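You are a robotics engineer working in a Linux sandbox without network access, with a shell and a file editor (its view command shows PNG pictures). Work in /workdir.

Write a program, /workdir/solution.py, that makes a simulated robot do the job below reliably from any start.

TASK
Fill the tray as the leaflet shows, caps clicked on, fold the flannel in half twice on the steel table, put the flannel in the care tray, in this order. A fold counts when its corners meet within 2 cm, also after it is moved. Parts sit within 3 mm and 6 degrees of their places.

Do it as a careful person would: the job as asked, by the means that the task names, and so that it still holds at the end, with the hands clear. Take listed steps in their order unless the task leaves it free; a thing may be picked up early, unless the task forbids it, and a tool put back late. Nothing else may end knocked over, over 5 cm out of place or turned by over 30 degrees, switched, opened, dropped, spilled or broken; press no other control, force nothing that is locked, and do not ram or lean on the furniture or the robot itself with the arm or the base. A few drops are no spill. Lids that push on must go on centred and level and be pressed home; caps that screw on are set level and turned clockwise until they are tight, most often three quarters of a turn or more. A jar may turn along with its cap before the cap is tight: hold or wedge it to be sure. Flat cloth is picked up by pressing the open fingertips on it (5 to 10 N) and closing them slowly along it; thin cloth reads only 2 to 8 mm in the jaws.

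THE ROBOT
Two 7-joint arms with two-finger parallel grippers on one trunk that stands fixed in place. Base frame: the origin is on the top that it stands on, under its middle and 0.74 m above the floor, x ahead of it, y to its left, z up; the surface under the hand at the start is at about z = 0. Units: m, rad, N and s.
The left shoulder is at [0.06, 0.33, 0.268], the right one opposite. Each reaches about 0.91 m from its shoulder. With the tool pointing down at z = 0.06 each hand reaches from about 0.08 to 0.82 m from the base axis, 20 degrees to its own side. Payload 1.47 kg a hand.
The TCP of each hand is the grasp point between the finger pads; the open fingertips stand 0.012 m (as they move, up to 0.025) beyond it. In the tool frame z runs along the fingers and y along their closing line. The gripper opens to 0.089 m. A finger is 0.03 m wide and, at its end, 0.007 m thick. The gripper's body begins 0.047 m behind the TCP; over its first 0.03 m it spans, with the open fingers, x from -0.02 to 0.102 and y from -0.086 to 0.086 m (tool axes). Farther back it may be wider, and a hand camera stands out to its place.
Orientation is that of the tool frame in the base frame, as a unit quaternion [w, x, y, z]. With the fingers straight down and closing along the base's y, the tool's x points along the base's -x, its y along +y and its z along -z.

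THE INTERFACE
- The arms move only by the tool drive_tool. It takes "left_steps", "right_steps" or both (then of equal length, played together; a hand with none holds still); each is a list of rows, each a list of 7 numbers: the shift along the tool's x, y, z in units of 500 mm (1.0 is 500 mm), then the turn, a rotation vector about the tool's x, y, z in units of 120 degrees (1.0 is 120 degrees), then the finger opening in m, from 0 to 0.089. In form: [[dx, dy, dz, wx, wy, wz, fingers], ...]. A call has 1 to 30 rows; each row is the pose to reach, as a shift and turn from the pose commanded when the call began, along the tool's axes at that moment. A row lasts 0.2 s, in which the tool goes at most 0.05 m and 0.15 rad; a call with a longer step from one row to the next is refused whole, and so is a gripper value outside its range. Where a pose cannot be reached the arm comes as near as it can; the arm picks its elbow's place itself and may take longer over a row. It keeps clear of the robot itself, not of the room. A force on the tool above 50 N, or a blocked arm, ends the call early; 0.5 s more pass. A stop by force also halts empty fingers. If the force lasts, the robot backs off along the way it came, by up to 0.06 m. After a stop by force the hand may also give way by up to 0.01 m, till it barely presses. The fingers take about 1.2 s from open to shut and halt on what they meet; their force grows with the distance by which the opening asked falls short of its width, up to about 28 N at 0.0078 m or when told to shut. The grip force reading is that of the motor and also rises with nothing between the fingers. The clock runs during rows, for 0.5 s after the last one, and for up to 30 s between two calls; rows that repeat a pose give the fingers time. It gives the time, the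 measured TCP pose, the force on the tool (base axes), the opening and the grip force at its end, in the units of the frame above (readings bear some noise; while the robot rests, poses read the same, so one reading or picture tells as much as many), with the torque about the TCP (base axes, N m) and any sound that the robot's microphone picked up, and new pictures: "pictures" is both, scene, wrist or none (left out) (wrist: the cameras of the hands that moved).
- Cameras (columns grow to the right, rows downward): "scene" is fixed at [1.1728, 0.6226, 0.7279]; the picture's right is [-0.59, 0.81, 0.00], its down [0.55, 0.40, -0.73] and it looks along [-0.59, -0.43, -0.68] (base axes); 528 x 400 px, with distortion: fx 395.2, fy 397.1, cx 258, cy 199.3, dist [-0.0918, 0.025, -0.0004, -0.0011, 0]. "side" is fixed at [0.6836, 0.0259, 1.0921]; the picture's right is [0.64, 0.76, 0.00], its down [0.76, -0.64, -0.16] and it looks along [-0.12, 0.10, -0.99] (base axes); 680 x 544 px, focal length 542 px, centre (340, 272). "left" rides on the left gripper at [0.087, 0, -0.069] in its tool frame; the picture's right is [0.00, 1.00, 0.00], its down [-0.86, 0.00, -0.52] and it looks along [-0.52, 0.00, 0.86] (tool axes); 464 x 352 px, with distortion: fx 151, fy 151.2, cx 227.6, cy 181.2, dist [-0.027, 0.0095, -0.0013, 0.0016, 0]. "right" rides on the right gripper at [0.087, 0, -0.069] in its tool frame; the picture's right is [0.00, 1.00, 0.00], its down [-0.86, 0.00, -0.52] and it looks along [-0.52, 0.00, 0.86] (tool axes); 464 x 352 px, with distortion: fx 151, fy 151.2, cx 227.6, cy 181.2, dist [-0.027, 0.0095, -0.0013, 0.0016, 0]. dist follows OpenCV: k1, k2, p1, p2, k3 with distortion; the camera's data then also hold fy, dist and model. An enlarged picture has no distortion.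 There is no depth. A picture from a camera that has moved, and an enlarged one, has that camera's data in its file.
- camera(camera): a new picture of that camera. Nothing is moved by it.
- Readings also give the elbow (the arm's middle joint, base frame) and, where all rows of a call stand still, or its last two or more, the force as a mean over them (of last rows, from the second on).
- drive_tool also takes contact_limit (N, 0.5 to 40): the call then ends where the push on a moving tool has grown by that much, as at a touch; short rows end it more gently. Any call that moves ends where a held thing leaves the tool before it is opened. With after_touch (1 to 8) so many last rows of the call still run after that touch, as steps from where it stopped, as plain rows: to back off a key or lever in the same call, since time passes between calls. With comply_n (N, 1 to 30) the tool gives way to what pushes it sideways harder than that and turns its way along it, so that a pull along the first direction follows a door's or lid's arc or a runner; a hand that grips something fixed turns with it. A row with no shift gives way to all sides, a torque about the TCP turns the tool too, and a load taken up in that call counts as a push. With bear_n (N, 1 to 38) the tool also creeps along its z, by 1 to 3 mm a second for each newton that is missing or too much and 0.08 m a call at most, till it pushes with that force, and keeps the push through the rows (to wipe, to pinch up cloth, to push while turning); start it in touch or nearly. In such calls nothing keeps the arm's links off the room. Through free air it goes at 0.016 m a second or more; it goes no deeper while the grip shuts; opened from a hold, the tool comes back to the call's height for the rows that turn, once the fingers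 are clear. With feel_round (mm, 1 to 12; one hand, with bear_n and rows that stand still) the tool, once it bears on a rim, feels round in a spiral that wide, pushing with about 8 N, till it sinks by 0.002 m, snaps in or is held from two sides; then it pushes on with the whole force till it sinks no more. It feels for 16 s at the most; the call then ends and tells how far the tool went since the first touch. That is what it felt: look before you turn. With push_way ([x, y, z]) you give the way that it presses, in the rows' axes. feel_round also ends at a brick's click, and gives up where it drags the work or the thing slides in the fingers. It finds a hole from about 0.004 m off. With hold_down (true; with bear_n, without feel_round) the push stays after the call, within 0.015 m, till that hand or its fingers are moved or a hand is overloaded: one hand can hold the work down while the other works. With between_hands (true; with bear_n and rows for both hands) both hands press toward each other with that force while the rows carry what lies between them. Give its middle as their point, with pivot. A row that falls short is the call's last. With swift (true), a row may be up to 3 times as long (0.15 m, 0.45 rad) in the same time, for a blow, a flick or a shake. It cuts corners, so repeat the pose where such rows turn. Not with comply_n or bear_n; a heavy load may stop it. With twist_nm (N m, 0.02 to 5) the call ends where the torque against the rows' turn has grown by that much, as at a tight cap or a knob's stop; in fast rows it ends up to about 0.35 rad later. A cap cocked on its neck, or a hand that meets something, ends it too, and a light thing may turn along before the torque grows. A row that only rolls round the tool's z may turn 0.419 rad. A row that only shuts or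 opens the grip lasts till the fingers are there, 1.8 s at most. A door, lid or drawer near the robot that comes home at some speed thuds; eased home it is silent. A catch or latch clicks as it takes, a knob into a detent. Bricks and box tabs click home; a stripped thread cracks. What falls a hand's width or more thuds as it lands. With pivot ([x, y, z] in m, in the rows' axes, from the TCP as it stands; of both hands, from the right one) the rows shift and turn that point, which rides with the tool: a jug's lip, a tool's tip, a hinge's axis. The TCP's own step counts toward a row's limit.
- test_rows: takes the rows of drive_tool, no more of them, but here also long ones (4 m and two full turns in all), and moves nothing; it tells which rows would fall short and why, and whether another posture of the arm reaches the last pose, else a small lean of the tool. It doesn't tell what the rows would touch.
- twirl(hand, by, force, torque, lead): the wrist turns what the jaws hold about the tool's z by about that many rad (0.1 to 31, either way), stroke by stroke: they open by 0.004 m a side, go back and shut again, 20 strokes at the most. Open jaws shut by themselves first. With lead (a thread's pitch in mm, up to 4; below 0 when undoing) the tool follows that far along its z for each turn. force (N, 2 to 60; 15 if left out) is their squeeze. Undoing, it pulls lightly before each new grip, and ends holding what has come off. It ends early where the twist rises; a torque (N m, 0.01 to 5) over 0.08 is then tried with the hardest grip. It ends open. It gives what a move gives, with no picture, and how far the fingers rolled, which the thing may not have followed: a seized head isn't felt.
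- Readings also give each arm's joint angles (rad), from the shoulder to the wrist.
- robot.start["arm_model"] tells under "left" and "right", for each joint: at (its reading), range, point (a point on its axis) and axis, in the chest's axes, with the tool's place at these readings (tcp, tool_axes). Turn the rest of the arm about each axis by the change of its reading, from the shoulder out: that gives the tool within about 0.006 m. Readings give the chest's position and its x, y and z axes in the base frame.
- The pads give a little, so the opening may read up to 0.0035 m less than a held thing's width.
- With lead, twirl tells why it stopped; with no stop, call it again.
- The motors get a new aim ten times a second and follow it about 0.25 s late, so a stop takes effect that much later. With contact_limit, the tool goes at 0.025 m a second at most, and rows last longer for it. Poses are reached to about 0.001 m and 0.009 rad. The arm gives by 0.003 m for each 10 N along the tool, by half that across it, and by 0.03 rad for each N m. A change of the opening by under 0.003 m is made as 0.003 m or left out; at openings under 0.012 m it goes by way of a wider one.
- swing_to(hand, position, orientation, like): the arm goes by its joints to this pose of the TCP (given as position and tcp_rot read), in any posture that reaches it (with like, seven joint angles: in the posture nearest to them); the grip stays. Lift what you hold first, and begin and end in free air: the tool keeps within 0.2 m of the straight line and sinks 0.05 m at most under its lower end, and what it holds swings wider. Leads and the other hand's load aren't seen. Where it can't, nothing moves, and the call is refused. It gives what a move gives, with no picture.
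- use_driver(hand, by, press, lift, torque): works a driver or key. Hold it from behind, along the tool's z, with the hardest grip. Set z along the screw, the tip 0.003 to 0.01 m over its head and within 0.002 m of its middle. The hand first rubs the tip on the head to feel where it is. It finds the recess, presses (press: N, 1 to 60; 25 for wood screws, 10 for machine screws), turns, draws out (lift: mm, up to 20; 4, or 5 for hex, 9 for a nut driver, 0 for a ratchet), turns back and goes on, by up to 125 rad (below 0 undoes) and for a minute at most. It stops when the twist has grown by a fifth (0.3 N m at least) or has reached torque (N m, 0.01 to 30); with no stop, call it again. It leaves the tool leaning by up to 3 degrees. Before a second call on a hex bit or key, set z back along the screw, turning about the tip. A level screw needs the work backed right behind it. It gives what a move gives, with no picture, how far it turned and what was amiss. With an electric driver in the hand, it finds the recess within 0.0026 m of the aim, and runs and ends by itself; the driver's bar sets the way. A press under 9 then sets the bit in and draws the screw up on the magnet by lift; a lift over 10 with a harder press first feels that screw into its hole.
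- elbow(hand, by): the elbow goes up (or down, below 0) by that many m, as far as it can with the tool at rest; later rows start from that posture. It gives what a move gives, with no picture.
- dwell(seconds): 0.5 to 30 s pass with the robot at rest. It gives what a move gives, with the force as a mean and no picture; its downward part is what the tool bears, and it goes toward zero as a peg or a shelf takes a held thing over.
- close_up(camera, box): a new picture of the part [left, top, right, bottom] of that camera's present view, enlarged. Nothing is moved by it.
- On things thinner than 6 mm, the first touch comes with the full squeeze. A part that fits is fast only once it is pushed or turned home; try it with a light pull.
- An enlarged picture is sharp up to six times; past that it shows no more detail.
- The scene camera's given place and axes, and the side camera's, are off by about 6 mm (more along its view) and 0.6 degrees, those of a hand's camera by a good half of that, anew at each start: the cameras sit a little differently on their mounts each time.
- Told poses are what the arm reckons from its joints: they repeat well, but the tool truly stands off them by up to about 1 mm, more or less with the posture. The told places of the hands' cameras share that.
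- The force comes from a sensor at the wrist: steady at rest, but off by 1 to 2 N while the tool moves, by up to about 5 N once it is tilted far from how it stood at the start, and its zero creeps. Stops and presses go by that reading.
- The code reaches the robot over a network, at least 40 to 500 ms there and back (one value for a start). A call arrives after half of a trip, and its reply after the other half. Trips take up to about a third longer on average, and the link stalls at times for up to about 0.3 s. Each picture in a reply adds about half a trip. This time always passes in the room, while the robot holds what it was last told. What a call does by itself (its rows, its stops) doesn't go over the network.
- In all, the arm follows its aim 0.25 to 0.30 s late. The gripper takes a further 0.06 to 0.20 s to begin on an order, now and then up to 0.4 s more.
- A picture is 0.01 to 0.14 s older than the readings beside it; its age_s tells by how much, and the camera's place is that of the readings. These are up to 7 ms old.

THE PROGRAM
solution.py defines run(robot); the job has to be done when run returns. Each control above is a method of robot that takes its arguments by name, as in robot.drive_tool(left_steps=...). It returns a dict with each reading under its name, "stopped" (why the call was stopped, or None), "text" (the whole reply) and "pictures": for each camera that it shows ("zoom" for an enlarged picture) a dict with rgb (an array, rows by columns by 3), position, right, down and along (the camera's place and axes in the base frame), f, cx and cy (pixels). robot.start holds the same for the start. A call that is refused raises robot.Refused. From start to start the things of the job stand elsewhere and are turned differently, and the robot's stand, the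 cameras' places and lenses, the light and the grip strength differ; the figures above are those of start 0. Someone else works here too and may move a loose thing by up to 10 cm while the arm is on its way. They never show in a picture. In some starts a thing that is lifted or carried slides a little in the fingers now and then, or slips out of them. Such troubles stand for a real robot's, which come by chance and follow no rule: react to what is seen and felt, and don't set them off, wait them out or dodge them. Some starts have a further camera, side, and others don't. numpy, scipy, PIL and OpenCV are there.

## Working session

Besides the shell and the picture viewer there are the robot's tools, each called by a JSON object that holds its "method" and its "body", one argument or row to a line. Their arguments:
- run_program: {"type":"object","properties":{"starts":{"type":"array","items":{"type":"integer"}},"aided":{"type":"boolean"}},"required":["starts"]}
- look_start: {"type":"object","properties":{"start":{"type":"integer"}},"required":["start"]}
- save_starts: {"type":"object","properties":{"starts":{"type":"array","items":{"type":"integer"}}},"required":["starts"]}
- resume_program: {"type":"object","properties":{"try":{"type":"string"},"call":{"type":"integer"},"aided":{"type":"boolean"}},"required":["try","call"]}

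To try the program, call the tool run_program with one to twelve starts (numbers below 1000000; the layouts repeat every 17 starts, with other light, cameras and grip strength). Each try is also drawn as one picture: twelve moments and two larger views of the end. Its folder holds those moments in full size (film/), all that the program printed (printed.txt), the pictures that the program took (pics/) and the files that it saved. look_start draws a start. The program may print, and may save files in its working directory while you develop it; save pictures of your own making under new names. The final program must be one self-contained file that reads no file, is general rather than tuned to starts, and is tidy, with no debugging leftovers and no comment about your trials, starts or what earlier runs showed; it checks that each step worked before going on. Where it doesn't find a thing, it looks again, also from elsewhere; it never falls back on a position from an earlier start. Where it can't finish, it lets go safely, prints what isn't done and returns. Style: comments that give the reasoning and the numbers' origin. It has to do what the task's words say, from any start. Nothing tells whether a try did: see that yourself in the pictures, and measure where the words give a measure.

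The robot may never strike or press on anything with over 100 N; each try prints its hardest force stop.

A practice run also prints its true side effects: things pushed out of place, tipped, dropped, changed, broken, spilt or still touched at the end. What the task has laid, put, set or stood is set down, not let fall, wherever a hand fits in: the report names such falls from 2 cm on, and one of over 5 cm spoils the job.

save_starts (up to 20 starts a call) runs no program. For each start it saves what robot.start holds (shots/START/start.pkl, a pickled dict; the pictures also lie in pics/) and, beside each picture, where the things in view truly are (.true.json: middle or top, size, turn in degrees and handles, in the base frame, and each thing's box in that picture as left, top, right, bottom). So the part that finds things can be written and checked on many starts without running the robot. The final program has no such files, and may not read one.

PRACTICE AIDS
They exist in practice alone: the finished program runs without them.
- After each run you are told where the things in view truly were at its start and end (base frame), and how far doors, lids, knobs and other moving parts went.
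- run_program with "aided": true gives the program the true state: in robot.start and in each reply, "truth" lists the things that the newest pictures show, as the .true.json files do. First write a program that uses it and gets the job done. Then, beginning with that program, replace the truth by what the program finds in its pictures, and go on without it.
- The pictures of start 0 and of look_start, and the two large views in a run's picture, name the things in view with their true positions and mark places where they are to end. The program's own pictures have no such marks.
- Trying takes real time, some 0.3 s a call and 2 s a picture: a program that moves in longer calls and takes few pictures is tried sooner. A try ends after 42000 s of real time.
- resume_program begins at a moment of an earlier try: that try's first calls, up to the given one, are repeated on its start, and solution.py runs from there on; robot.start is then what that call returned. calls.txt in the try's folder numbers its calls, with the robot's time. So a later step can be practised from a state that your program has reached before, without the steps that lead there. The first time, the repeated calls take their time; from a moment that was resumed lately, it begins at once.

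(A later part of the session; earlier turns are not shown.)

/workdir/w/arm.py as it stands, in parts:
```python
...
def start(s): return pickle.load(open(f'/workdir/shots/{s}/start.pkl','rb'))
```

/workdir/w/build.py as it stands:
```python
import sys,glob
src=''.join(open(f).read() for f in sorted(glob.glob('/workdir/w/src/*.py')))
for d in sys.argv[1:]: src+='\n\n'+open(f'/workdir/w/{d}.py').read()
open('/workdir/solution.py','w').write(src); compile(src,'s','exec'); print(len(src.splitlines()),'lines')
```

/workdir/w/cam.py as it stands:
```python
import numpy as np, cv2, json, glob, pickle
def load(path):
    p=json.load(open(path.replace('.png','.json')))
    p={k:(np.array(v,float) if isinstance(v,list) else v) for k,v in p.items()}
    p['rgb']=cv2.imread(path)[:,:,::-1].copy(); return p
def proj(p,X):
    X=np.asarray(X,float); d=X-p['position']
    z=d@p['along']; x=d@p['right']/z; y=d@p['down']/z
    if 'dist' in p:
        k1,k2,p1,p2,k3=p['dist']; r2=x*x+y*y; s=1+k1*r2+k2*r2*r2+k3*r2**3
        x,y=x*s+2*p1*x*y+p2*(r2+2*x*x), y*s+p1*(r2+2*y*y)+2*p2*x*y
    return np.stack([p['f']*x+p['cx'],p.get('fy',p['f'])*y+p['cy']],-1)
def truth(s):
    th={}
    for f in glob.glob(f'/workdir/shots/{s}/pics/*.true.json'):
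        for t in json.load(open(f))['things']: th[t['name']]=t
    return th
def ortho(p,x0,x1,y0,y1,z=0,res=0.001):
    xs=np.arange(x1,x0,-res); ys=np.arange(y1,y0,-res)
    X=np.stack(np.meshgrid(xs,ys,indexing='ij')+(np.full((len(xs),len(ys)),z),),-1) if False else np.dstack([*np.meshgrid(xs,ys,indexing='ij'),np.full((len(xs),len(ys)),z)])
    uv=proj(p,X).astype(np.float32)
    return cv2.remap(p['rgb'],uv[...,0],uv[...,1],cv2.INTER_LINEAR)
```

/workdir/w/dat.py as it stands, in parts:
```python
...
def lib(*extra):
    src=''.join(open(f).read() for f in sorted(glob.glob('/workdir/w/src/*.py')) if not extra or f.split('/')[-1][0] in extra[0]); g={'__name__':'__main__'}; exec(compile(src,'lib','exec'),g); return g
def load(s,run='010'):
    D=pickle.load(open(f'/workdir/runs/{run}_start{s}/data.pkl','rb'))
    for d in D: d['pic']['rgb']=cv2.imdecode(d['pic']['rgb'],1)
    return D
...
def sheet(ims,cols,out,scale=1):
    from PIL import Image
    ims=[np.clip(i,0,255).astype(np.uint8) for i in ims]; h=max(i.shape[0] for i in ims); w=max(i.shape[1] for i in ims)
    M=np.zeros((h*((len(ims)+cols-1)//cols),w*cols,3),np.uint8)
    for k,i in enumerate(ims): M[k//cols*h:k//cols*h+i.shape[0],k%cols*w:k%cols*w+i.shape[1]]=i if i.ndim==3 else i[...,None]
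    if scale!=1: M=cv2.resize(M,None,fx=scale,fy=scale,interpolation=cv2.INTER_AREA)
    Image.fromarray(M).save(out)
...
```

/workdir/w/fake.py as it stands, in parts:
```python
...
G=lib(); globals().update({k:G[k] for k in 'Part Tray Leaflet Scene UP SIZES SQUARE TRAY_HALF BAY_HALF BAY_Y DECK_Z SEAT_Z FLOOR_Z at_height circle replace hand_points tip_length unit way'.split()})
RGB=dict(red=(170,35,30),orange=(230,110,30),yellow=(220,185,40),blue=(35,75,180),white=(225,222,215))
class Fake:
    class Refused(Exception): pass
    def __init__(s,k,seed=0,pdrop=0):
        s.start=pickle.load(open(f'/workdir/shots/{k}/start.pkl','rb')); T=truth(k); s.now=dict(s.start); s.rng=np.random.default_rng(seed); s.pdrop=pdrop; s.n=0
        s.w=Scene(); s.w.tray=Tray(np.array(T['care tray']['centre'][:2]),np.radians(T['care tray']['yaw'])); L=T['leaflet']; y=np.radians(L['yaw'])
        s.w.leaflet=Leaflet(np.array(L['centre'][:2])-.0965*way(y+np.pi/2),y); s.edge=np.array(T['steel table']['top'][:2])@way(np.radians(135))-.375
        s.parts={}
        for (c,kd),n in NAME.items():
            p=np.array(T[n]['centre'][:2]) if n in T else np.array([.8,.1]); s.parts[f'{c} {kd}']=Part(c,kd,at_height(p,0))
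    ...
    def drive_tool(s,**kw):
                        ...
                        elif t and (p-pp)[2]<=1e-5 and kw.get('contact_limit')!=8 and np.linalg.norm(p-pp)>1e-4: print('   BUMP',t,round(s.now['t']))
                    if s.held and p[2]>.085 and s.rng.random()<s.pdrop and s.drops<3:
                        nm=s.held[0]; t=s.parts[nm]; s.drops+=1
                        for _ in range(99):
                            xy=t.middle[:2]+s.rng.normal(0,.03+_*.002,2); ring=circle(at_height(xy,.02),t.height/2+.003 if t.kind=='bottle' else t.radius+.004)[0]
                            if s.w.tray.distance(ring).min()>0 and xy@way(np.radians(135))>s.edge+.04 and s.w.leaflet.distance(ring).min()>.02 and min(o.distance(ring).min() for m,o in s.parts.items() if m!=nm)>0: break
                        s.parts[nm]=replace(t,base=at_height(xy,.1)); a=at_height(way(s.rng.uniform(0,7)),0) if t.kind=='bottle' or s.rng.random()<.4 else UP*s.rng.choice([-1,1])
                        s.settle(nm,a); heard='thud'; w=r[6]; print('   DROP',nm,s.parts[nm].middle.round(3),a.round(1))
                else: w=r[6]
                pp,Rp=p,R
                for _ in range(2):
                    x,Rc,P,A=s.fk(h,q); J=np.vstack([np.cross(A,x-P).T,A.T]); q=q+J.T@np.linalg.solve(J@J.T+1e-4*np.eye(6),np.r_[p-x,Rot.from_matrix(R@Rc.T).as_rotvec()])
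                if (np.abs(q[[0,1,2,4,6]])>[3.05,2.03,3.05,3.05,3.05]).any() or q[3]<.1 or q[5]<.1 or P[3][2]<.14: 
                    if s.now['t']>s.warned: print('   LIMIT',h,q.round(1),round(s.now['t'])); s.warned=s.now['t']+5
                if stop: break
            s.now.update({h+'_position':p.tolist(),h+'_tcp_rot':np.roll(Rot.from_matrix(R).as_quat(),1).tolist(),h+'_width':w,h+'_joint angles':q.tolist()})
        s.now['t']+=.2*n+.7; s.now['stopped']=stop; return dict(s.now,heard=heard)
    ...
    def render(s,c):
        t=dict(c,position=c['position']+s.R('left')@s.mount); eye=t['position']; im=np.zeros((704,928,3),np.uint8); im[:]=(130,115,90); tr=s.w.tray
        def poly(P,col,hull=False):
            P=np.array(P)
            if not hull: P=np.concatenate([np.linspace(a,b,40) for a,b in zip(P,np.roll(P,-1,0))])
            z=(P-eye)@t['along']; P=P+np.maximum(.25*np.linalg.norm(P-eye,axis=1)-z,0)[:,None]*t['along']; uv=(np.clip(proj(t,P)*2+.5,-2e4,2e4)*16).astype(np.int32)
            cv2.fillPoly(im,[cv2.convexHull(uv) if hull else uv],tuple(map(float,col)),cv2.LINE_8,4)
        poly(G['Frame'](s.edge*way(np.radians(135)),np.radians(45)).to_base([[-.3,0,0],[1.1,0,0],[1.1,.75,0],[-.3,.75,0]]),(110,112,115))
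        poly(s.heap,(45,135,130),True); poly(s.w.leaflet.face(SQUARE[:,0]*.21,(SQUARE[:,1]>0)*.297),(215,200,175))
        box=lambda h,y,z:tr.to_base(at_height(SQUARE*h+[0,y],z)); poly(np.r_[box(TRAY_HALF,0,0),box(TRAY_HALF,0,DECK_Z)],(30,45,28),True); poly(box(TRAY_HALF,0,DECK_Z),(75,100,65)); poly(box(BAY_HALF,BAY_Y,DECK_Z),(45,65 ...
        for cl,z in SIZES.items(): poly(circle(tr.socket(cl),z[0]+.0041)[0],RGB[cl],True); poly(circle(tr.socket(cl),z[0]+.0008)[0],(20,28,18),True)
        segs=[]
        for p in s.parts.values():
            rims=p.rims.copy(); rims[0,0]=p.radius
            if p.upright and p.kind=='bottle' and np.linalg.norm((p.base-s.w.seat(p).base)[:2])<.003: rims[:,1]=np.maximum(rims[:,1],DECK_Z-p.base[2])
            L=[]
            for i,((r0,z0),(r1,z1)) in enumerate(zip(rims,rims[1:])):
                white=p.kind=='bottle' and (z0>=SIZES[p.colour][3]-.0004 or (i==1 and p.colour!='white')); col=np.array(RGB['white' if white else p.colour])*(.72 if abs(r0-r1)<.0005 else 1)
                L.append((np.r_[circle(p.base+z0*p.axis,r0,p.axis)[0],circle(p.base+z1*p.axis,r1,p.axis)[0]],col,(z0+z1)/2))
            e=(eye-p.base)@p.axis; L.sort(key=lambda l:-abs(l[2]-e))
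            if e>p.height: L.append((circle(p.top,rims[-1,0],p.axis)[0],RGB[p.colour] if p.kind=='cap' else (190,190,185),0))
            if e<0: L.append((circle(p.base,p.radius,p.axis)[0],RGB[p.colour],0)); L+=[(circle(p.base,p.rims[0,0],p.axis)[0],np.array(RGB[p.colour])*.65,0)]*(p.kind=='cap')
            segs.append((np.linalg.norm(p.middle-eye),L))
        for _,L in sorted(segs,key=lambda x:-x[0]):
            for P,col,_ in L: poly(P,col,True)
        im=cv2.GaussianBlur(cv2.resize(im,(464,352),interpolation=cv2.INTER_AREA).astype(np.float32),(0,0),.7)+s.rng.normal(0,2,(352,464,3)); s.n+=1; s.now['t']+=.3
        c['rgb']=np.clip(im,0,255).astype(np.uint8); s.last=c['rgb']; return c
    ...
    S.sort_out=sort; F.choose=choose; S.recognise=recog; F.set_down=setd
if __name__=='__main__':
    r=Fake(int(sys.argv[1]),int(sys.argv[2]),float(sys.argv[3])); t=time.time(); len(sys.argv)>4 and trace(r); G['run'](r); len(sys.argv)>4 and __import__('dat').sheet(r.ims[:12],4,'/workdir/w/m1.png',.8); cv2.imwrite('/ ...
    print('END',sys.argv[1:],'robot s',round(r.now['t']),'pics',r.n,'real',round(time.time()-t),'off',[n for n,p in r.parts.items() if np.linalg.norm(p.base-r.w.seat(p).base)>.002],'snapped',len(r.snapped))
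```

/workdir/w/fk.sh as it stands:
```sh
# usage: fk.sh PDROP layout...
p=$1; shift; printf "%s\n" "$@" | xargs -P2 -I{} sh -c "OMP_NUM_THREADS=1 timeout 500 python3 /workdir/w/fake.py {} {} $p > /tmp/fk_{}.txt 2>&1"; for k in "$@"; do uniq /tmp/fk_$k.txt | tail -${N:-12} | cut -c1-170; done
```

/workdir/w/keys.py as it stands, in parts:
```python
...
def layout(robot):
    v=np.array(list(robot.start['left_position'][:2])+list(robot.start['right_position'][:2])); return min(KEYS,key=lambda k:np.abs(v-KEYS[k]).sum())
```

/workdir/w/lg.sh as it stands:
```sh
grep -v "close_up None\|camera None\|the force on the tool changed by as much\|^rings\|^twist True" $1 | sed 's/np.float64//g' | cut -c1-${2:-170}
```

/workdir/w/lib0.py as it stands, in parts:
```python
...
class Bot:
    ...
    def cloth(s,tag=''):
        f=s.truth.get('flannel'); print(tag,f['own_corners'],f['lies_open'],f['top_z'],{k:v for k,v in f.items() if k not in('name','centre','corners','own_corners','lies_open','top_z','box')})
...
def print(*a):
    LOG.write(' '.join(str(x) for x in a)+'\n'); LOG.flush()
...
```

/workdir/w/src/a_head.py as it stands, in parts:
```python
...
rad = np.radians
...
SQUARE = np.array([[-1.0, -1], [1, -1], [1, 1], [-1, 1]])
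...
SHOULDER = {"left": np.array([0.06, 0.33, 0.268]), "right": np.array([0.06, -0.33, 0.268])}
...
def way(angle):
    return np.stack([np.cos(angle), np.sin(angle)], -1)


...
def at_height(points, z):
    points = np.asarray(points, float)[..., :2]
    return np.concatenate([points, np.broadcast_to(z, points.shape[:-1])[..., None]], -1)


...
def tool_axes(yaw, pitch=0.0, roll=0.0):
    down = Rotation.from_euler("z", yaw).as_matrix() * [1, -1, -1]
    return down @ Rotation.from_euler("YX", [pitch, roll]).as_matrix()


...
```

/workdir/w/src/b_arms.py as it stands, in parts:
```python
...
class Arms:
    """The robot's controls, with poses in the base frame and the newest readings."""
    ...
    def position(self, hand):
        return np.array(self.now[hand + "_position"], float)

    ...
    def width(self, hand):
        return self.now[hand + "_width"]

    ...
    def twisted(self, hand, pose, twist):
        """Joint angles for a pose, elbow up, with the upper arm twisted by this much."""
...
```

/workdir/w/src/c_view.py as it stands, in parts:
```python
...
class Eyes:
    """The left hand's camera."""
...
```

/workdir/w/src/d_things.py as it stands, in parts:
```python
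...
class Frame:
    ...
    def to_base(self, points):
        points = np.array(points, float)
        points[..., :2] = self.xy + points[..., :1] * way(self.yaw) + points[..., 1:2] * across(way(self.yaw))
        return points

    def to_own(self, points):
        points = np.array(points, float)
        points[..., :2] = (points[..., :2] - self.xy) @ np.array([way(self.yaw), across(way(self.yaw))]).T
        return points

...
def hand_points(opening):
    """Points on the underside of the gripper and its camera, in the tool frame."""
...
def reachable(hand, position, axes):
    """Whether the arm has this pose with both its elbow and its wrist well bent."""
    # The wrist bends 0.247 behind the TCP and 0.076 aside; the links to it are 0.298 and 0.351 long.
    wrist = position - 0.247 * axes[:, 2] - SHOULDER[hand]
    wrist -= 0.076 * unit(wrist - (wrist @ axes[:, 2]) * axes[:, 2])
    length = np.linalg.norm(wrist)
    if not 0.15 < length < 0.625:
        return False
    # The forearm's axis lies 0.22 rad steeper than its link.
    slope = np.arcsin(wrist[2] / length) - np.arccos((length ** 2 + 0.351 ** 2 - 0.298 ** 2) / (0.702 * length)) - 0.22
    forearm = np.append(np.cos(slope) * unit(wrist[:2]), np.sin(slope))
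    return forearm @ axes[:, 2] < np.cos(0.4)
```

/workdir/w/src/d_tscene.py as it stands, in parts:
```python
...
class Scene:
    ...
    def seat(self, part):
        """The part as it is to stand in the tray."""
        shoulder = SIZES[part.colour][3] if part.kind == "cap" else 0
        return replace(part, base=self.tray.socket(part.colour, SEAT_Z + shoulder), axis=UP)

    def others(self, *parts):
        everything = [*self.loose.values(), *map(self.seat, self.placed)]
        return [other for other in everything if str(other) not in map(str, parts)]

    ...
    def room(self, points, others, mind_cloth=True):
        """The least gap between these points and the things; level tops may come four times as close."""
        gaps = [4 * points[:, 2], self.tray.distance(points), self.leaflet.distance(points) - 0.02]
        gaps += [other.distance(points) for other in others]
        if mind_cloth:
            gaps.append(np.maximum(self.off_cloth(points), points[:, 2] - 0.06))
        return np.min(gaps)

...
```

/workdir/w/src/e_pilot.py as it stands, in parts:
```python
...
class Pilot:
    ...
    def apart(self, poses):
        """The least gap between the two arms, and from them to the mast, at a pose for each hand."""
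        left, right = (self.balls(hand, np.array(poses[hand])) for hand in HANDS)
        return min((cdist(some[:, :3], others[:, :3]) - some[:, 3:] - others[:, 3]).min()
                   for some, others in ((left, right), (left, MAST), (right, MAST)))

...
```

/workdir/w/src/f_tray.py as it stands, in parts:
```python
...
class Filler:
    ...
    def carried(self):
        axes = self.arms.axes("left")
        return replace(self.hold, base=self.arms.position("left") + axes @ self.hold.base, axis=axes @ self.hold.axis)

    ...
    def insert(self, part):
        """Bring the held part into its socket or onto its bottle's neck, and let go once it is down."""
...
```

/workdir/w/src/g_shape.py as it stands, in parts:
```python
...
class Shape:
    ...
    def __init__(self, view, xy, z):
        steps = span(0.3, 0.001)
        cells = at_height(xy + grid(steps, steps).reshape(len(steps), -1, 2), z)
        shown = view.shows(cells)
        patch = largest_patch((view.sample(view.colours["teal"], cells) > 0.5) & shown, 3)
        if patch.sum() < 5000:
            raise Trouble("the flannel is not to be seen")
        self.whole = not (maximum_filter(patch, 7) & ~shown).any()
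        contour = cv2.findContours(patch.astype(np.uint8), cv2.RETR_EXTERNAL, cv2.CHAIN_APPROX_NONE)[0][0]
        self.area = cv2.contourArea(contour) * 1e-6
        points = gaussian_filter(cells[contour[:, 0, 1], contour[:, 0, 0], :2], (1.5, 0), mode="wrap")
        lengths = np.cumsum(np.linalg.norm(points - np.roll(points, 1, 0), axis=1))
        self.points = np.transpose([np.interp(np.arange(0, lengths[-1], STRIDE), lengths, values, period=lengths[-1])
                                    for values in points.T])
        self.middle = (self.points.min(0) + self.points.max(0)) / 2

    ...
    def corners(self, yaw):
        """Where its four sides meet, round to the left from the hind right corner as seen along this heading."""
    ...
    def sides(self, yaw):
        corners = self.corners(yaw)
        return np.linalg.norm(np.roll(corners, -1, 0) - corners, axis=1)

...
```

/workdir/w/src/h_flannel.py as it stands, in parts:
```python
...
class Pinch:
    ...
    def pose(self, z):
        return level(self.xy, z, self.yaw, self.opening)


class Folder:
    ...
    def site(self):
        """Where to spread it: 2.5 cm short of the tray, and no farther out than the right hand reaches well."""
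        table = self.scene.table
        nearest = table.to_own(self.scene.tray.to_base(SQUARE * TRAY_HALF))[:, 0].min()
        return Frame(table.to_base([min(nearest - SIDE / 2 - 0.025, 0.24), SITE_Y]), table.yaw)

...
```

```bash
cd /workdir/w && python3 - <<'EOF'
s=open('fake.py').read()
s=s.replace("                else: w=r[6]\n","                else: w=r[6]\n                if r[6]==0 and CLOTH: w=.004\n")
s=s.replace("class Fake:","CLOTH=[]\nclass Fake:")
s=s.replace("if __name__=='__main__':","""def cloth(r,skip):
    F=G['Folder']; fs=F.fold_and_stow
    def after(name,box):
        f=getattr(F,name)
        def g(s,sh):
            o=f(s,sh); print(name,o,round(r.now['t']),s.site().xy.round(2),np.round(r.now['left_joint angles'],1),np.round(r.now['right_joint angles'],1))
            if box: r.heap=s.site().to_base(at_height(np.array(box)+(SQUARE>0)*-np.array(box)+(SQUARE>0)*.15,0))
            return o
        setattr(F,name,g)
    after('spread',[-.15,-.15]); after('first_fold',[-.15,0]); after('second_fold',[0.001,0]); after('stow',None)
    def run(s): CLOTH.append(1); fs(s)
    F.fold_and_stow=run; ps=F.plan_stow
    def plan(s,sh): o=ps(s,sh); print('stow yaws',np.degrees([o[0].yaw,o[1][-1][3]]),s.scene.tray.to_own(o[1][-1][:2])); r.heap=r.w.tray.to_base(at_height(SQUARE*.075+[0,.03],.01)); return o
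    F.plan_stow=plan
    def fill(s):
        s.scene.placed=list(G['PARTS']); s.scene.loose={}; r.parts={n:r.w.seat(p) for n,p in r.parts.items()}
    if skip: G['Filler'].fill=fill
if __name__=='__main__':""")
s=s.replace("G['run'](r);","cloth(r,float(sys.argv[3])<0); G['run'](r);")
s=s.replace("poly(s.heap,(45,135,130),True); poly(s.w.leaflet","poly(s.w.leaflet").replace("        segs=[]\n","        segs=[]; poly(s.heap,(45,135,130),True)\n")
open('fake.py','w').write(s)
EOF
N=9 bash fk.sh -1 0 2 9 13
```

```text
Setback with the flannel: the flannel is not to be seen
spread None 478 [0.34 0.  ] [ 0.1  0.7  0.9  1.8 -0.6  1.  -0.3] [ 0.7 -1.3 -0.6  2.5 -0.5  1.8 -0.7]
first_fold False 484 [0.34 0.  ] [-0.1 -0.9  0.7  2.4  0.7  1.3 -0.6] [ 0.7 -1.3 -0.5  2.5 -0.5  1.8 -0.7]
Setback with the flannel: the flannel is not to be seen
spread None 526 [0.34 0.  ] [ 0.6 -0.1 -0.4  1.8 -0.   1.4 -0.3] [ 0.8  0.1 -0.2  2.3  0.1  0.7  0.5]
first_fold False 533 [0.34 0.  ] [ 0.9 -0.6 -0.   2.4 -0.   1.1  0. ] [ 0.6 -1.3 -0.5  2.5 -0.5  1.8 -0.7]
Setback with the flannel: the flannel is not to be seen
Stopped: the flannel could not be folded
END ['0', '0', '-1'] robot s 537 pics 70 real 20 off [] snapped 0
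spread None 491 [ 0.29 -0.06] [ 0.8  0.5  0.3  1.7 -0.2  0.9 -0.5] [ 0.2 -1.  -0.3  2.5 -0.3  1.6 -1.1]
first_fold False 497 [ 0.29 -0.06] [ 0.7 -0.6  0.3  2.4  0.2  1.1 -0.2] [ 0.2 -1.  -0.3  2.5 -0.3  1.6 -1.1]
Setback with the flannel: the flannel is not to be seen
spread None 533 [ 0.29 -0.06] [ 0.7  0.6  0.4  1.7 -0.3  0.9 -0.4] [ 0.2 -1.  -0.3  2.5 -0.3  1.6 -1.1]
first_fold False 538 [ 0.29 -0.06] [ 0.6 -0.6  0.4  2.4  0.3  1.1 -0.2] [ 0.2 -1.  -0.3  2.5 -0.3  1.6 -1.1]
Setback with the flannel: the flannel is not to be seen
spread None 578 [ 0.29 -0.06] [ 1.2  0.5 -0.3  1.7  0.2  0.9 -0.7] [ 0.2 -1.  -0.3  2.5 -0.3  1.6 -1.1]
Stopped: the flannel could not be folded
END ['2', '2', '-1'] robot s 578 pics 65 real 21 off [] snapped 0
spread None 515 [0.31 0.03] [ 1.3 -0.2 -1.   1.8 -0.1  1.4 -0.2] [-0.2  0.2  0.9  2.4 -0.2  0.7  0.8]
first_fold False 523 [0.31 0.03] [ 1.3 -0.8 -0.3  2.5 -0.3  1.2  0.3] [-0.1 -1.  -0.2  2.6 -0.2  1.6 -1.3]
Setback with the flannel: the flannel is not to be seen
spread None 561 [0.31 0.03] [ 0.8  0.3  0.1  2.  -0.   0.8 -0.7] [-0.1 -1.  -0.2  2.6 -0.2  1.6 -1.3]
first_fold False 567 [0.31 0.03] [ 0.7 -0.8  0.1  2.5  0.1  1.1 -0.1] [-0.1 -1.  -0.2  2.6 -0.2  1.6 -1.3]
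Setback with the flannel: the flannel is not to be seen
spread None 612 [0.31 0.03] [ 0.7  0.4 -0.1  2.   0.1  0.8 -1. ] [ 0.  -0.4  0.6  2.8  0.4  0.7  0.4]
Stopped: the flannel could not be folded
END ['9', '9', '-1'] robot s 612 pics 69 real 25 off [] snapped 0
Setback with the flannel: the flannel is not to be seen
spread None 489 [ 0.33 -0.08] [ 0.8  0.6 -0.1  1.5  0.1  1.  -0.9] [-0.1 -0.4  0.4  2.9  0.3  0.7  0. ]
first_fold False 497 [ 0.33 -0.08] [ 0.9 -0.4  0.   2.3  0.   1.  -0. ] [ 0.  -1.  -0.3  2.6 -0.2  1.6 -1.2]
Setback with the flannel: the flannel is not to be seen
spread None 533 [ 0.33 -0.08] [ 0.9  0.7  0.   1.5 -0.   1.  -0.6] [ 0.  -1.  -0.3  2.6 -0.2  1.6 -1.2]
first_fold False 539 [ 0.33 -0.08] [ 1.  -0.4  0.   2.3  0.   1.  -0. ] [ 0.  -1.  -0.3  2.6 -0.2  1.6 -1.2]
Setback with the flannel: the flannel is not to be seen
Stopped: the flannel could not be folded
END ['13', '13', '-1'] robot s 543 pics 70 real 22 off [] snapped 0
```

```bash
cd /workdir/w && cat > t9.py <<'EOF'
import sys; sys.argv=['',0,0,-1]
from fake import *
r=Fake(0,0,-1); cloth(r,True); F=G['Folder']; ic=F.is_clear; n=[0]
def is_clear(s,paths):
    o=ic(s,paths)
    if not o:
        for poses in zip(*paths.values()):
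            poses=dict(zip(paths,poses)); print([(p[:3].round(2),round(p[3]-G['azimuth'](h,p),1),G['reachable'](h,p[:3],G['tool_axes'](*p[3:6])),s.scene.room(p[:3]+hand_points(p[6])@G['tool_axes'](*p[3:6]).T,s.scene.others(),False).round(3)) for h,p in poses.items()],s.pilot.apart({**G['ASIDE'],**poses}).round(3))
        n[0]+=1
        if n[0]>1: sys.exit()
    return o
F.is_clear=is_clear; ol=F.outline; ims=[]
def outline(s,*a):
    try: return ol(s,*a)
    finally: ims.append(r.last); __import__('dat').sheet(ims,4,'m1.png',.6); print('outline',a,s.arms.pose('left').round(2))
F.outline=outline
G['run'](r)
EOF
python3 t9.py | sed 's/array//g; s/np.float64//g; s/np.True_/T/g; s/np.False_/F/g; s/  */ /g; s/[()]//g' | head -30
```

```text
outline [0.25, 0.01], 0.004, 0.25, 0.31 [ 0.22 0.07 0.31 -1.02 0.26 0. 0.09]
[[ 0.31, -0.06, 0.03], 0.1, T, 0.038, [0.24, 0.08, 0.03], 0.9, F, 0.038] -0.01
[[ 0.31, -0.06, 0.2 ], 0.1, T, 0.208, [0.24, 0.08, 0.2 ], 0.9, T, 0.191] -0.01
[[ 0.28, -0.06, 0.29], -0.2, T, 0.233, [0.25, 0.13, 0.29], 0.4, T, 0.233] 0.025
[[ 0.23, -0.05, 0.34], -0.6, T, 0.283, [0.27, 0.17, 0.34], -0.2, T, 0.237] 0.057
[[ 0.19, -0.02, 0.37], -1.0, T, 0.313, [0.29, 0.19, 0.37], -0.6, T, 0.241] 0.061
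[[0.15, 0.02, 0.37], -1.3, T, 0.313, [0.32, 0.19, 0.37], -1.1, T, 0.241] 0.054
[[ 0.31, -0.06, 0.03], -0.3, T, 0.038, [0.24, 0.08, 0.03], 1.2, F, 0.038] -0.021
[[ 0.31, -0.06, 0.2 ], -0.3, T, 0.207, [0.24, 0.08, 0.2 ], 1.2, T, 0.192] -0.021
[[ 0.28, -0.06, 0.29], -0.5, T, 0.233, [0.25, 0.13, 0.29], 0.6, T, 0.232] 0.014
[[ 0.23, -0.05, 0.34], -0.7, T, 0.283, [0.27, 0.17, 0.34], 0.0, T, 0.237] 0.051
[[ 0.19, -0.02, 0.37], -1.0, T, 0.313, [0.29, 0.19, 0.37], -0.6, T, 0.241] 0.071
[[0.15, 0.02, 0.37], -1.3, T, 0.313, [0.32, 0.19, 0.37], -1.1, T, 0.241] 0.054
```

View /workdir/w/m1.png

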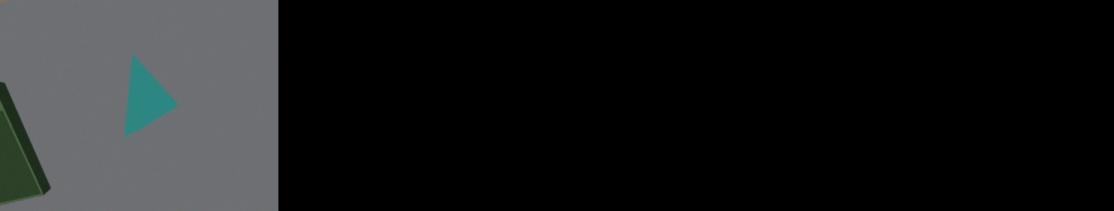

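```bash
cd /workdir/w && cat > t10.py <<'EOF'
from dat import *
g=lib(); globals().update({k:v for k,v in g.items() if k!='__name__'})
class R: start=pickle.load(open('/workdir/shots/0/start.pkl','rb'))
a=Arms(R); print(np.array(R.start['arm_model']['left']['range']).T)
for d in (.16,.19,.22,.25,.28,.31,.35):
    p=np.array([*(SHOULDER['left'][:2]+d*way(rad(-50))),.03,rad(-50),0,0,0]); print(d,reachable('left',p[:3],tool_axes(p[3])),a.twisted('left',p,0),a.twisted('left',p,.5))
sys.path.insert(0,'.'); from cam import truth
print([ (k,np.linalg.norm(np.array(truth(k)['flannel']['own_corners'])[2:,:2]-SHOULDER['left'][:2],axis=1).min().round(2).item()) for k in range(17) if 'flannel' in truth(k)])
EOF
python3 t10.py
```

```text
[[-3.05 -2.02 -3.05 -0.05 -3.05 -1.66 -3.05]
 [ 3.05  2.06  3.05  3.16  3.05  3.11  3.05]]
0.16 False [ 0.87 -0.86  0.    3.34  0.    0.66 -0.  ] [ 0.73 -0.87  0.5   3.32  0.59  0.72 -0.27]
0.19 False [ 0.87 -0.58  0.    3.23  0.    0.49 -0.  ] [ 0.62 -0.6   0.5   3.21  0.55  0.54 -0.31]
0.22 False [ 0.87 -0.4   0.    3.12  0.    0.42 -0.  ] [ 0.55 -0.43  0.5   3.11  0.47  0.46 -0.29]
0.25 False [ 0.87 -0.27  0.    3.02  0.    0.39 -0.  ] [ 0.48 -0.29  0.5   3.01  0.35  0.41 -0.23]
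0.28 False [ 0.87 -0.16  0.    2.92  0.    0.38 -0.  ] [ 0.43 -0.18  0.5   2.92  0.23  0.39 -0.16]
0.31 False [ 0.87 -0.07  0.    2.82  0.    0.39 -0.  ] [ 0.4  -0.08  0.5   2.82  0.1   0.39 -0.07]
0.35 True [ 0.87  0.04  0.    2.68  0.    0.42 -0.  ] [ 0.36  0.05  0.5   2.68 -0.06  0.42  0.04]
[(0, 0.31), (1, 0.38), (2, 0.41), (3, 0.3), (4, 0.36), (5, 0.24), (6, 0.27), (7, 0.38), (8, 0.29), (9, 0.22), (10, 0.19), (11, 0.29), (12, 0.32), (13, 0.38), (14, 0.29), (15, 0.23), (16, 0.25)]
```

```bash
cd /workdir/w && cut -c1-260 ../runs/008_start15/log.txt | head -16; sed -i 's/if not 0.15 < length < 0.625/if not 0.135 < length < 0.625/; s/return forearm @ axes\[:, 2\] < np.cos(0.4)/return forearm @ axes[:, 2] < np.cos(0.35)/' src/d_things.py; sed -i 's/        if n\[0\]>1: sys.exit()/        if n[0]>0 and len(ims)>1: sys.exit()/; s/    if not o:/    if not o and len(ims)>1:/' t9.py; python3 t9.py | sed 's/array//g; s/np.float64//g; s/np.True_/T/g; s/np.False_/F/g; s/  */ /g; s/[()]//g' | head -20
```

```text
swivel -26
prep done 25.4 -13
variant 15 ep
heap t 28 uvz [[81, -231, 3], [164, -134, 3], [238, -35, 3], [262, -279, 3]] 0.4 0.048 w 0.0888 0.0605 sw 5
left 3 bis [ 166. -104.  -90.]
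right 2 bis [-36.  54. 180.]
STOP stopped in row 7 (left hand): the force on the tool passed its limit at 50 N (the readings are from after the stop) (hand on the other arm); the commanded pose is now the measured one
pinch None dt 5.7 z0 [np.float64(0.1913), np.float64(0.1894)] [('left', 0.0, array([ 206., -185.]), np.float64(0.1367), np.float64(-1.1)), ('right', 0.0, array([ 117., -298.]), np.float64(0.1345), np.float64(1.1))]
STOP stopped in row 9 (left hand): the force on the tool passed its limit at 56 N (the readings are from after the stop) (hand on the other arm); the commanded pose is now the measured one
hang t 44 uvz [[81, -231, 3], [164, -134, 3], [238, -35, 3], [262, -279, 3]] 0.4 0.048 w 0.0 0.0 sw 17
lost
STOP stopped in row 2 (left hand): the force on the tool changed by as much as was asked (hand on the other arm); the commanded pose now lies on the row's line, as far along as the tool got
hw 0.07098099418093812 [-0.8  0.4  0. ] [ 0.7  0.5 -0.4]
STOP stopped in row 6 (left hand): the force on the tool passed its limit at 55 N (the readings are from after the stop) (hand on the other arm); the commanded pose is now the measured one
taut t 48 uvz [[81, -231, 3], [164, -134, 3], [238, -35, 3], [262, -279, 3]] 0.4 0.048 w 0.0 0.0 sw 18
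STOP stopped in row 5 (left hand): the force on the tool passed its limit at 64 N (the readings are from after the stop) (hand on the other arm); the commanded pose is now the measured one
outline [0.25, 0.01], 0.004, 0.25, 0.31 [ 0.22 0.07 0.31 -1.02 0.26 0. 0.09]
outline [ 0.18, -0.03], 0.004, 0.11, 0.17 [ 0.16 0.03 0.17 -1.26 0.26 0. 0.09]
spread None 89 [0.34 0. ] [ 1.2 0.5 -0.4 1.8 0.2 0.9 -0.9] [-0.2 -1. -0.2 2.6 -0.1 1.6 -1.3]
outline [0.34, 0. ], 0.004, 0.25, 0.31 [ 0.3 0.05 0.31 -0.86 0.26 0. 0.09]
first_fold True 119 [0.34 0. ] [ 1.3 -0.2 -0.8 2.7 -0.3 0.7 -1.6] [ 0.8 -0.2 0.4 2.7 0.2 0.6 0.3]
outline [0.27, 0.07], dtype=float32, 0.009000000000000001, 0.25, 0.31 [ 0.23 0.12 0.31 -0.89 0.26 0. 0.09]
second_fold True 152 [0.34 0. ] [ 0.7 -0.1 -0.4 1.8 -0. 1.4 -0.2] [ 0.4 0.5 0.7 1.9 -0.4 0.9 2.1]
outline [0.35, 0.12], dtype=float32, 0.014, 0.25, 0.31 [ 0.3 0.16 0.31 -0.62 0.26 0. 0.09]
stow yaws [-134.58 -134.96] [0.02 0.05]
outline [0.51, 0.34], 0.014, 0.25, 0.31 [0.45 0.33 0.31 0.01 0.26 0. 0.09]
stow True 199 [0.34 0. ] [ 0.1 -0.5 -0.1 2.4 -0.1 1. 0.1] [ 0.2 -1.1 -0.4 2.5 -0.3 1.6 -1. ]
```

```bash
cd /workdir/w && sed -i 's/patch.sum() < 5000/patch.sum() < 1000/' src/g_shape.py && N=12 bash fk.sh -1 0 1 2 3 4 6 7 8 9 10 11 12 13 14 15 16 | grep -v "^spread None\|_fold True\|stow True" | head -70
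```

```text
stow yaws [-134.58 -134.96] [0.02 0.05]
END ['0', '0', '-1'] robot s 199 pics 31 real 13 off [] snapped 0
stow yaws [-135.     38.03] [0.02 0.05]
END ['1', '1', '-1'] robot s 208 pics 32 real 13 off [] snapped 0
stow yaws [-134.85  -36.01] [0.02 0.05]
END ['2', '2', '-1'] robot s 206 pics 32 real 13 off [] snapped 0
stow yaws [-135.   -135.01] [0.02 0.05]
END ['3', '3', '-1'] robot s 212 pics 32 real 13 off [] snapped 0
stow yaws [-135.   -134.96] [0.02 0.05]
END ['4', '4', '-1'] robot s 209 pics 32 real 14 off [] snapped 0
stow yaws [-135.21 -134.96] [0.02 0.05]
END ['6', '6', '-1'] robot s 209 pics 32 real 14 off [] snapped 0
stow yaws [-134.62 -134.92] [0.02 0.05]
END ['7', '7', '-1'] robot s 213 pics 32 real 13 off [] snapped 0
stow yaws [-135.62 -135.06] [0.02 0.05]
END ['8', '8', '-1'] robot s 209 pics 32 real 13 off [] snapped 0
stow yaws [-135.   -134.96] [0.02 0.05]
END ['9', '9', '-1'] robot s 215 pics 32 real 13 off [] snapped 0
stow yaws [-135. -135.] [0.02 0.05]
END ['10', '10', '-1'] robot s 213 pics 32 real 13 off [] snapped 0
stow yaws [-134.66 -135.01] [0.02 0.05]
END ['11', '11', '-1'] robot s 212 pics 32 real 14 off [] snapped 0
stow yaws [-135.   -134.96] [0.02 0.05]
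END ['12', '12', '-1'] robot s 212 pics 32 real 14 off [] snapped 0
stow yaws [-135.   38.] [0.02 0.05]
END ['13', '13', '-1'] robot s 208 pics 32 real 15 off [] snapped 0
stow yaws [-134.61 -135.05] [0.02 0.05]
END ['14', '14', '-1'] robot s 207 pics 32 real 14 off [] snapped 0
stow yaws [-135.59 -128.05] [0.02 0.05]
END ['15', '15', '-1'] robot s 213 pics 32 real 14 off [] snapped 0
stow yaws [-135.17 -134.96] [0.02 0.05]
END ['16', '16', '-1'] robot s 211 pics 32 real 14 off [] snapped 0
```

```bash
cd /workdir/w && cat keys.py | cut -c1-200 | head -8; head -5 ../runs/010_start102/calls.txt; cat > dev.py <<'EOF'
import pickle,traceback,builtins
np.set_printoptions(precision=3,suppress=True,linewidth=250)
LOG=open('log.txt','w'); DATA=[]; TRUTH={}; ST={'n':0,'tag':[],'arms':None,'shots':0}
def log(*a): LOG.write(f"[{ST['n']} {ST['arms'].now['t'] if ST['arms'] else 0:.0f}] "+' '.join(str(x) for x in a)+'\n'); LOG.flush()
def print(*a): log('PRINT',*a); builtins.print(*[str(x)[:150] for x in a])
NAME={('orange','bottle'):'antiseptic spray bottle',('blue','bottle'):'mouth drops bottle',('white','bottle'):'wound gel jar',('yellow','bottle'):'wound powder shaker',('red','bottle'):'swab tube'}
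def tname(p): return NAME.get((p.colour,p.kind),str(p))
mm=lambda x:np.round(np.array(x)*1e3).astype(int).tolist()
_call=Arms.call
def call(self,control,**kw):
    ST['arms']=self; ST['n']+=1
    try: r=_call(self,control,**kw)
    except self.robot.Refused as e: log('REFUSED',control,str(e)[:150]); raise
    for t in r.get('truth') or []:
        o=TRUTH.get(t['name'])
        if o and 'centre' in t and t['name'] not in('flannel',ST.get('cur')) and np.linalg.norm(np.array(t['centre'])-o['centre'])>.004: log('   MOVED',t['name'],o['centre'],t['centre'])
        TRUTH[t['name']]=t
    st=r.get('stopped')
    if (st and 'as much as was asked' not in st) or r.get('heard') or control=='swing_to' or 'feel_round' in kw: log('   ',ST['tag'][-1:],control,'feel'*('feel_round' in kw),st and st[:150],r.get('heard',''))
    if 'short' in r.get('text',''): log('   SHORT',ST['tag'][-1:],[l[:200] for l in r['text'].splitlines() if 'short' in l][:1])
    return r
Arms.call=call
_view=Eyes.view
def view(self,picture):
    v=_view(self,picture)
    if picture['rgb'] is not self.arms.robot.start['pictures']['left']['rgb']:
        DATA.append(dict(n=ST['n'],tag='/'.join(ST['tag']),cur=ST.get('cur'),pic=dict(picture,rgb=cv2.imencode('.png',picture['rgb'])[1]),tool=v.tool,mount=self.mount,truth=dict(TRUTH)))
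    return v
Eyes.view=view
def wrap(cls,name,after=None,before=None):
    f=getattr(cls,name)
    def g(s,*a,**k):
        ST['tag'].append(name)
        try:
            before and before(s,*a); o=f(s,*a,**k); after and after(s,o,*a); return o
        finally: ST['tag'].pop()
    setattr(cls,name,g)
def err(p):
    t=TRUTH.get(tname(p)); return mm(p.middle-t['centre']) if t else '?'
def cloth(scene):
    t=TRUTH.get('flannel')
    return (mm(scene.table.to_own(t['own_corners'])),t['lies_open'],t['top_z']) if t else ''
def shot(s,tag,C,r=.2):
    if not SHOTS: return
    c=s.arms.robot.start['pictures']['scene']; d=np.array(C)-c['position']; z=d@c['along']; x=np.array([d@c['right'],d@c['down']])/z*c['f']+[c['cx'],c['cy']]; h=min(r/z*c['f'],199)*np.array([1.32,1]); x=np.clip(x,h,np.array([528,400])-h)
    p=s.arms.call('close_up',camera='scene',box=np.r_[x-h,x+h].astype(int).tolist())['pictures']['zoom']; cv2.imwrite(f"v_{ST['shots']:02d}_{tag}.png",p['rgb'][...,::-1]); ST['shots']+=1; log(' shot',tag,*cloth(s.scene))
SHOTS=True
def dump(s):
    sc=s.scene; fr=lambda f:(f.xy,f.yaw)
    pickle.dump(dict(table=fr(sc.table),tray=fr(sc.tray),leaflet=fr(sc.leaflet),mount=s.eyes.mount,xy=getattr(s,'xy',None),tried=getattr(s,'tried',[]),opening=s.arms.opening,placed=[str(p) for p in sc.placed],
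        start={k:(v if k!='pictures' else {c:dict(p,rgb=np.zeros((1,1,3))+0*np.zeros(1) if 0 else p['rgb'].shape) for c,p in v.items()}) for k,v in s.arms.robot.start.items() if k not in('truth','text')},now={k:v for k,v in s.arms.now.items() if k not in('truth','text','pictures','arm_model')}),open(f"state_{ST['n']}.pkl",'wb'))
for n in('survey','calibrate','find_tray','search'): wrap(Scout,n)
for n in('pick','insert','set_down','nudge'): wrap(Filler,n,before=lambda s,*a,n=n:n in('set_down','nudge') and log(' ',n))
wrap(Scout,'sort_out',lambda s,o,*a:log('sort_out',{k:err(p) for k,p in s.scene.loose.items() if not p.upright or err(p)=='?' or np.abs(err(p)).max()>4},'missing',[str(p) for p in PARTS if str(p) not in s.scene.loose and str(p) not in map(str,s.scene.placed)]))
wrap(Scout,'inspect',lambda s,o,p:log('  inspect',p,err(p),'->',o and (o.axis,err(o))))
wrap(Scout,'take_stock',lambda s,o:log('stock table',s.scene.table,'tray',mm(s.scene.tray.xy-TRUTH['care tray']['centre'][:2]) if TRUTH else '','mount',s.eyes.mount*1e3))
wrap(Filler,'bring',lambda s,o,p,*a:log('placed',p,err(s.scene.seat(p))),lambda s,p,*a:ST.update(cur=tname(p)))
wrap(Filler,'confirm',lambda s,o,p,*a:err(o)!='?' and np.abs(err(o)).max()>2 and log('  confirm',p,err(o)))
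wrap(Filler,'check_hold',lambda s,o,*a:log('  hold',err(s.carried()),'tilt',np.degrees(np.arccos(s.carried().axis[2])).round(1)))
wrap(Filler,'is_home',lambda s,o,p,*a:o or log('  not home',p))
wrap(Filler,'press',lambda s,o,p:log('  press',o))
wrap(Folder,'look',lambda s,o,f:(log('look',f,o.whole,'sides',mm(o.sides(s.scene.table.yaw)),'at',mm(s.scene.table.to_own(o.corners(s.scene.table.yaw))),'blunt',mm(cdist(o.corners(s.scene.table.yaw),o.points).min(1)),'truth',*cloth(s.scene)),dump(s)),lambda s,f:dump(s))
wrap(Folder,'choose_tips',lambda s,o,sh:log(' tips',{h:(mm(s.scene.table.to_own(xy)),round(np.degrees(a-s.scene.table.yaw))) for h,(xy,a) in o.items()}))
wrap(Folder,'from_above',lambda s,o,xy,a:log(' above',mm(s.scene.table.to_own(o[0])),round(np.degrees(o[1]-s.scene.table.yaw))))
wrap(Folder,'take',lambda s,o,p,*a:log(' take',ST['tag'][-2:-1],{h:(s.arms.width(h),mm(s.scene.table.to_own(s.arms.position(h))),s.arms.now[h+'_force'][2]) for h in p}))
wrap(Folder,'let_go',before=lambda s,hs,*a:(log(' let go',{h:(s.arms.width(h),mm(s.scene.table.to_own(s.arms.position(h)))) for h in hs}),shot(s,'letgo',np.mean([s.arms.position(h) for h in hs],0),.2 if len(hs)>1 else .15)))
for n in('spread','first_fold','second_fold','stow'): wrap(Folder,n,before=lambda s,*a,n=n:log(n))
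_run=run
def run(robot):
    for t in robot.start.get('truth') or []: TRUTH[t['name']]=t
    try: globals().get('setup',lambda r:0)(robot); _run(robot)
    except Exception: print('CRASH',traceback.format_exc()[-140:]); log(traceback.format_exc())
    finally: log('END'); pickle.dump(DATA,open('data.pkl','wb'))
EOF
cat > v1.py <<'EOF'
def setup(robot):
    k=layout(robot); log('layout',k)
    STOW.update([dict(),dict(along=.075,inset=.015,opening=.07,pin=0),dict(along=.03,inset=.015,opening=.06,pin=0)][k%3]); log(STOW)
EOF
python3 build.py keys dev v1
```

```text
KEYS={0: [0.3508, 0.302, 0.4586, -0.0616], 1: [0.438, 0.468, 0.4627, 0.0104], 2: [0.4226, 0.3989, 0.4621, 0.0252], 3: [0.4123, 0.4532, 0.4626, -0.0096], 4: [0.4383, 0.3677, 0.4622, -0.0215], 5: [0.249
def layout(robot):
    v=np.array(list(robot.start['left_position'][:2])+list(robot.start['right_position'][:2])); return min(KEYS,key=lambda k:np.abs(v-KEYS[k]).sum())
1 4.2 s drive_tool
2 8.9 s drive_tool
3 11.9 s drive_tool
4 11.9 s camera
5 12.0 s close_up
1891 lines
```

```bash
mkdir -p /tmp/dry && cd /tmp/dry && cat > /workdir/w/dry.py <<'EOF'
import sys,os; sys.path.insert(0,'/workdir/w'); os.chdir('/tmp/dry')
import dat
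g={'__name__':'__main__'}; exec(compile(open('/workdir/solution.py').read(),'sol','exec'),g); dat.lib=lambda *a:g
import fake
r=fake.Fake(int(sys.argv[1]),0,0); r.start.pop('truth',None); g['SHOTS']=False; fake.cloth(r,len(sys.argv)>2); g['run'](r)
EOF
python3 /workdir/w/dry.py 1 | tail -3; tail -12 log.txt | cut -c1-200
```

```text
second_fold True 423 [ 0.34 -0.  ] [ 0.5 -0.1 -0.2  1.8 -0.   1.4 -0.3] [ 0.3  0.5  0.8  1.9 -0.5  0.9  2.1]
stow yaws [-135.014   38.017] [-0.002  0.091]
stow True 469 [ 0.34 -0.  ] [ 0.5 -0.5 -0.4  2.3 -0.2  1.   0.2] [ 0.2 -1.1 -0.4  2.5 -0.3  1.6 -1.1]
[241 384]  take ['first_fold'] {'left': (0.004, [367, 88, 34], 0.0), 'right': (0.004, [114, 88, 34], 0.0)}
[244 389]  let go {'left': (0.004, [369, 289, 42]), 'right': (0.004, [111, 289, 42])}
[250 400] look 1 True sides [296, 149, 296, 148] at [[92, 192], [388, 191], [388, 340], [92, 340]] blunt [2, 2, 2, 3] truth
[250 400] second_fold
[256 417]  take ['second_fold'] {'right': (0.004, [147, 270, 34], 0.0)}
[259 421]  let go {'right': (0.004, [333, 270, 52])}
[265 431] look 2 True sides [146, 147, 146, 147] at [[243, 192], [390, 192], [390, 339], [243, 339]] blunt [2, 2, 2, 1] truth
[265 431] stow
[272 449]  take ['stow'] {'left': (0.004, [315, 324, 34], 0.0)}
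[275 461]  let go {'left': (0.004, [578, 197, 55])}
[281 469] look 2 True sides [150, 150, 150, 150] at [[499, 193], [648, 174], [667, 323], [518, 342]] blunt [2, 2, 2, 2] truth
[281 469] END
```

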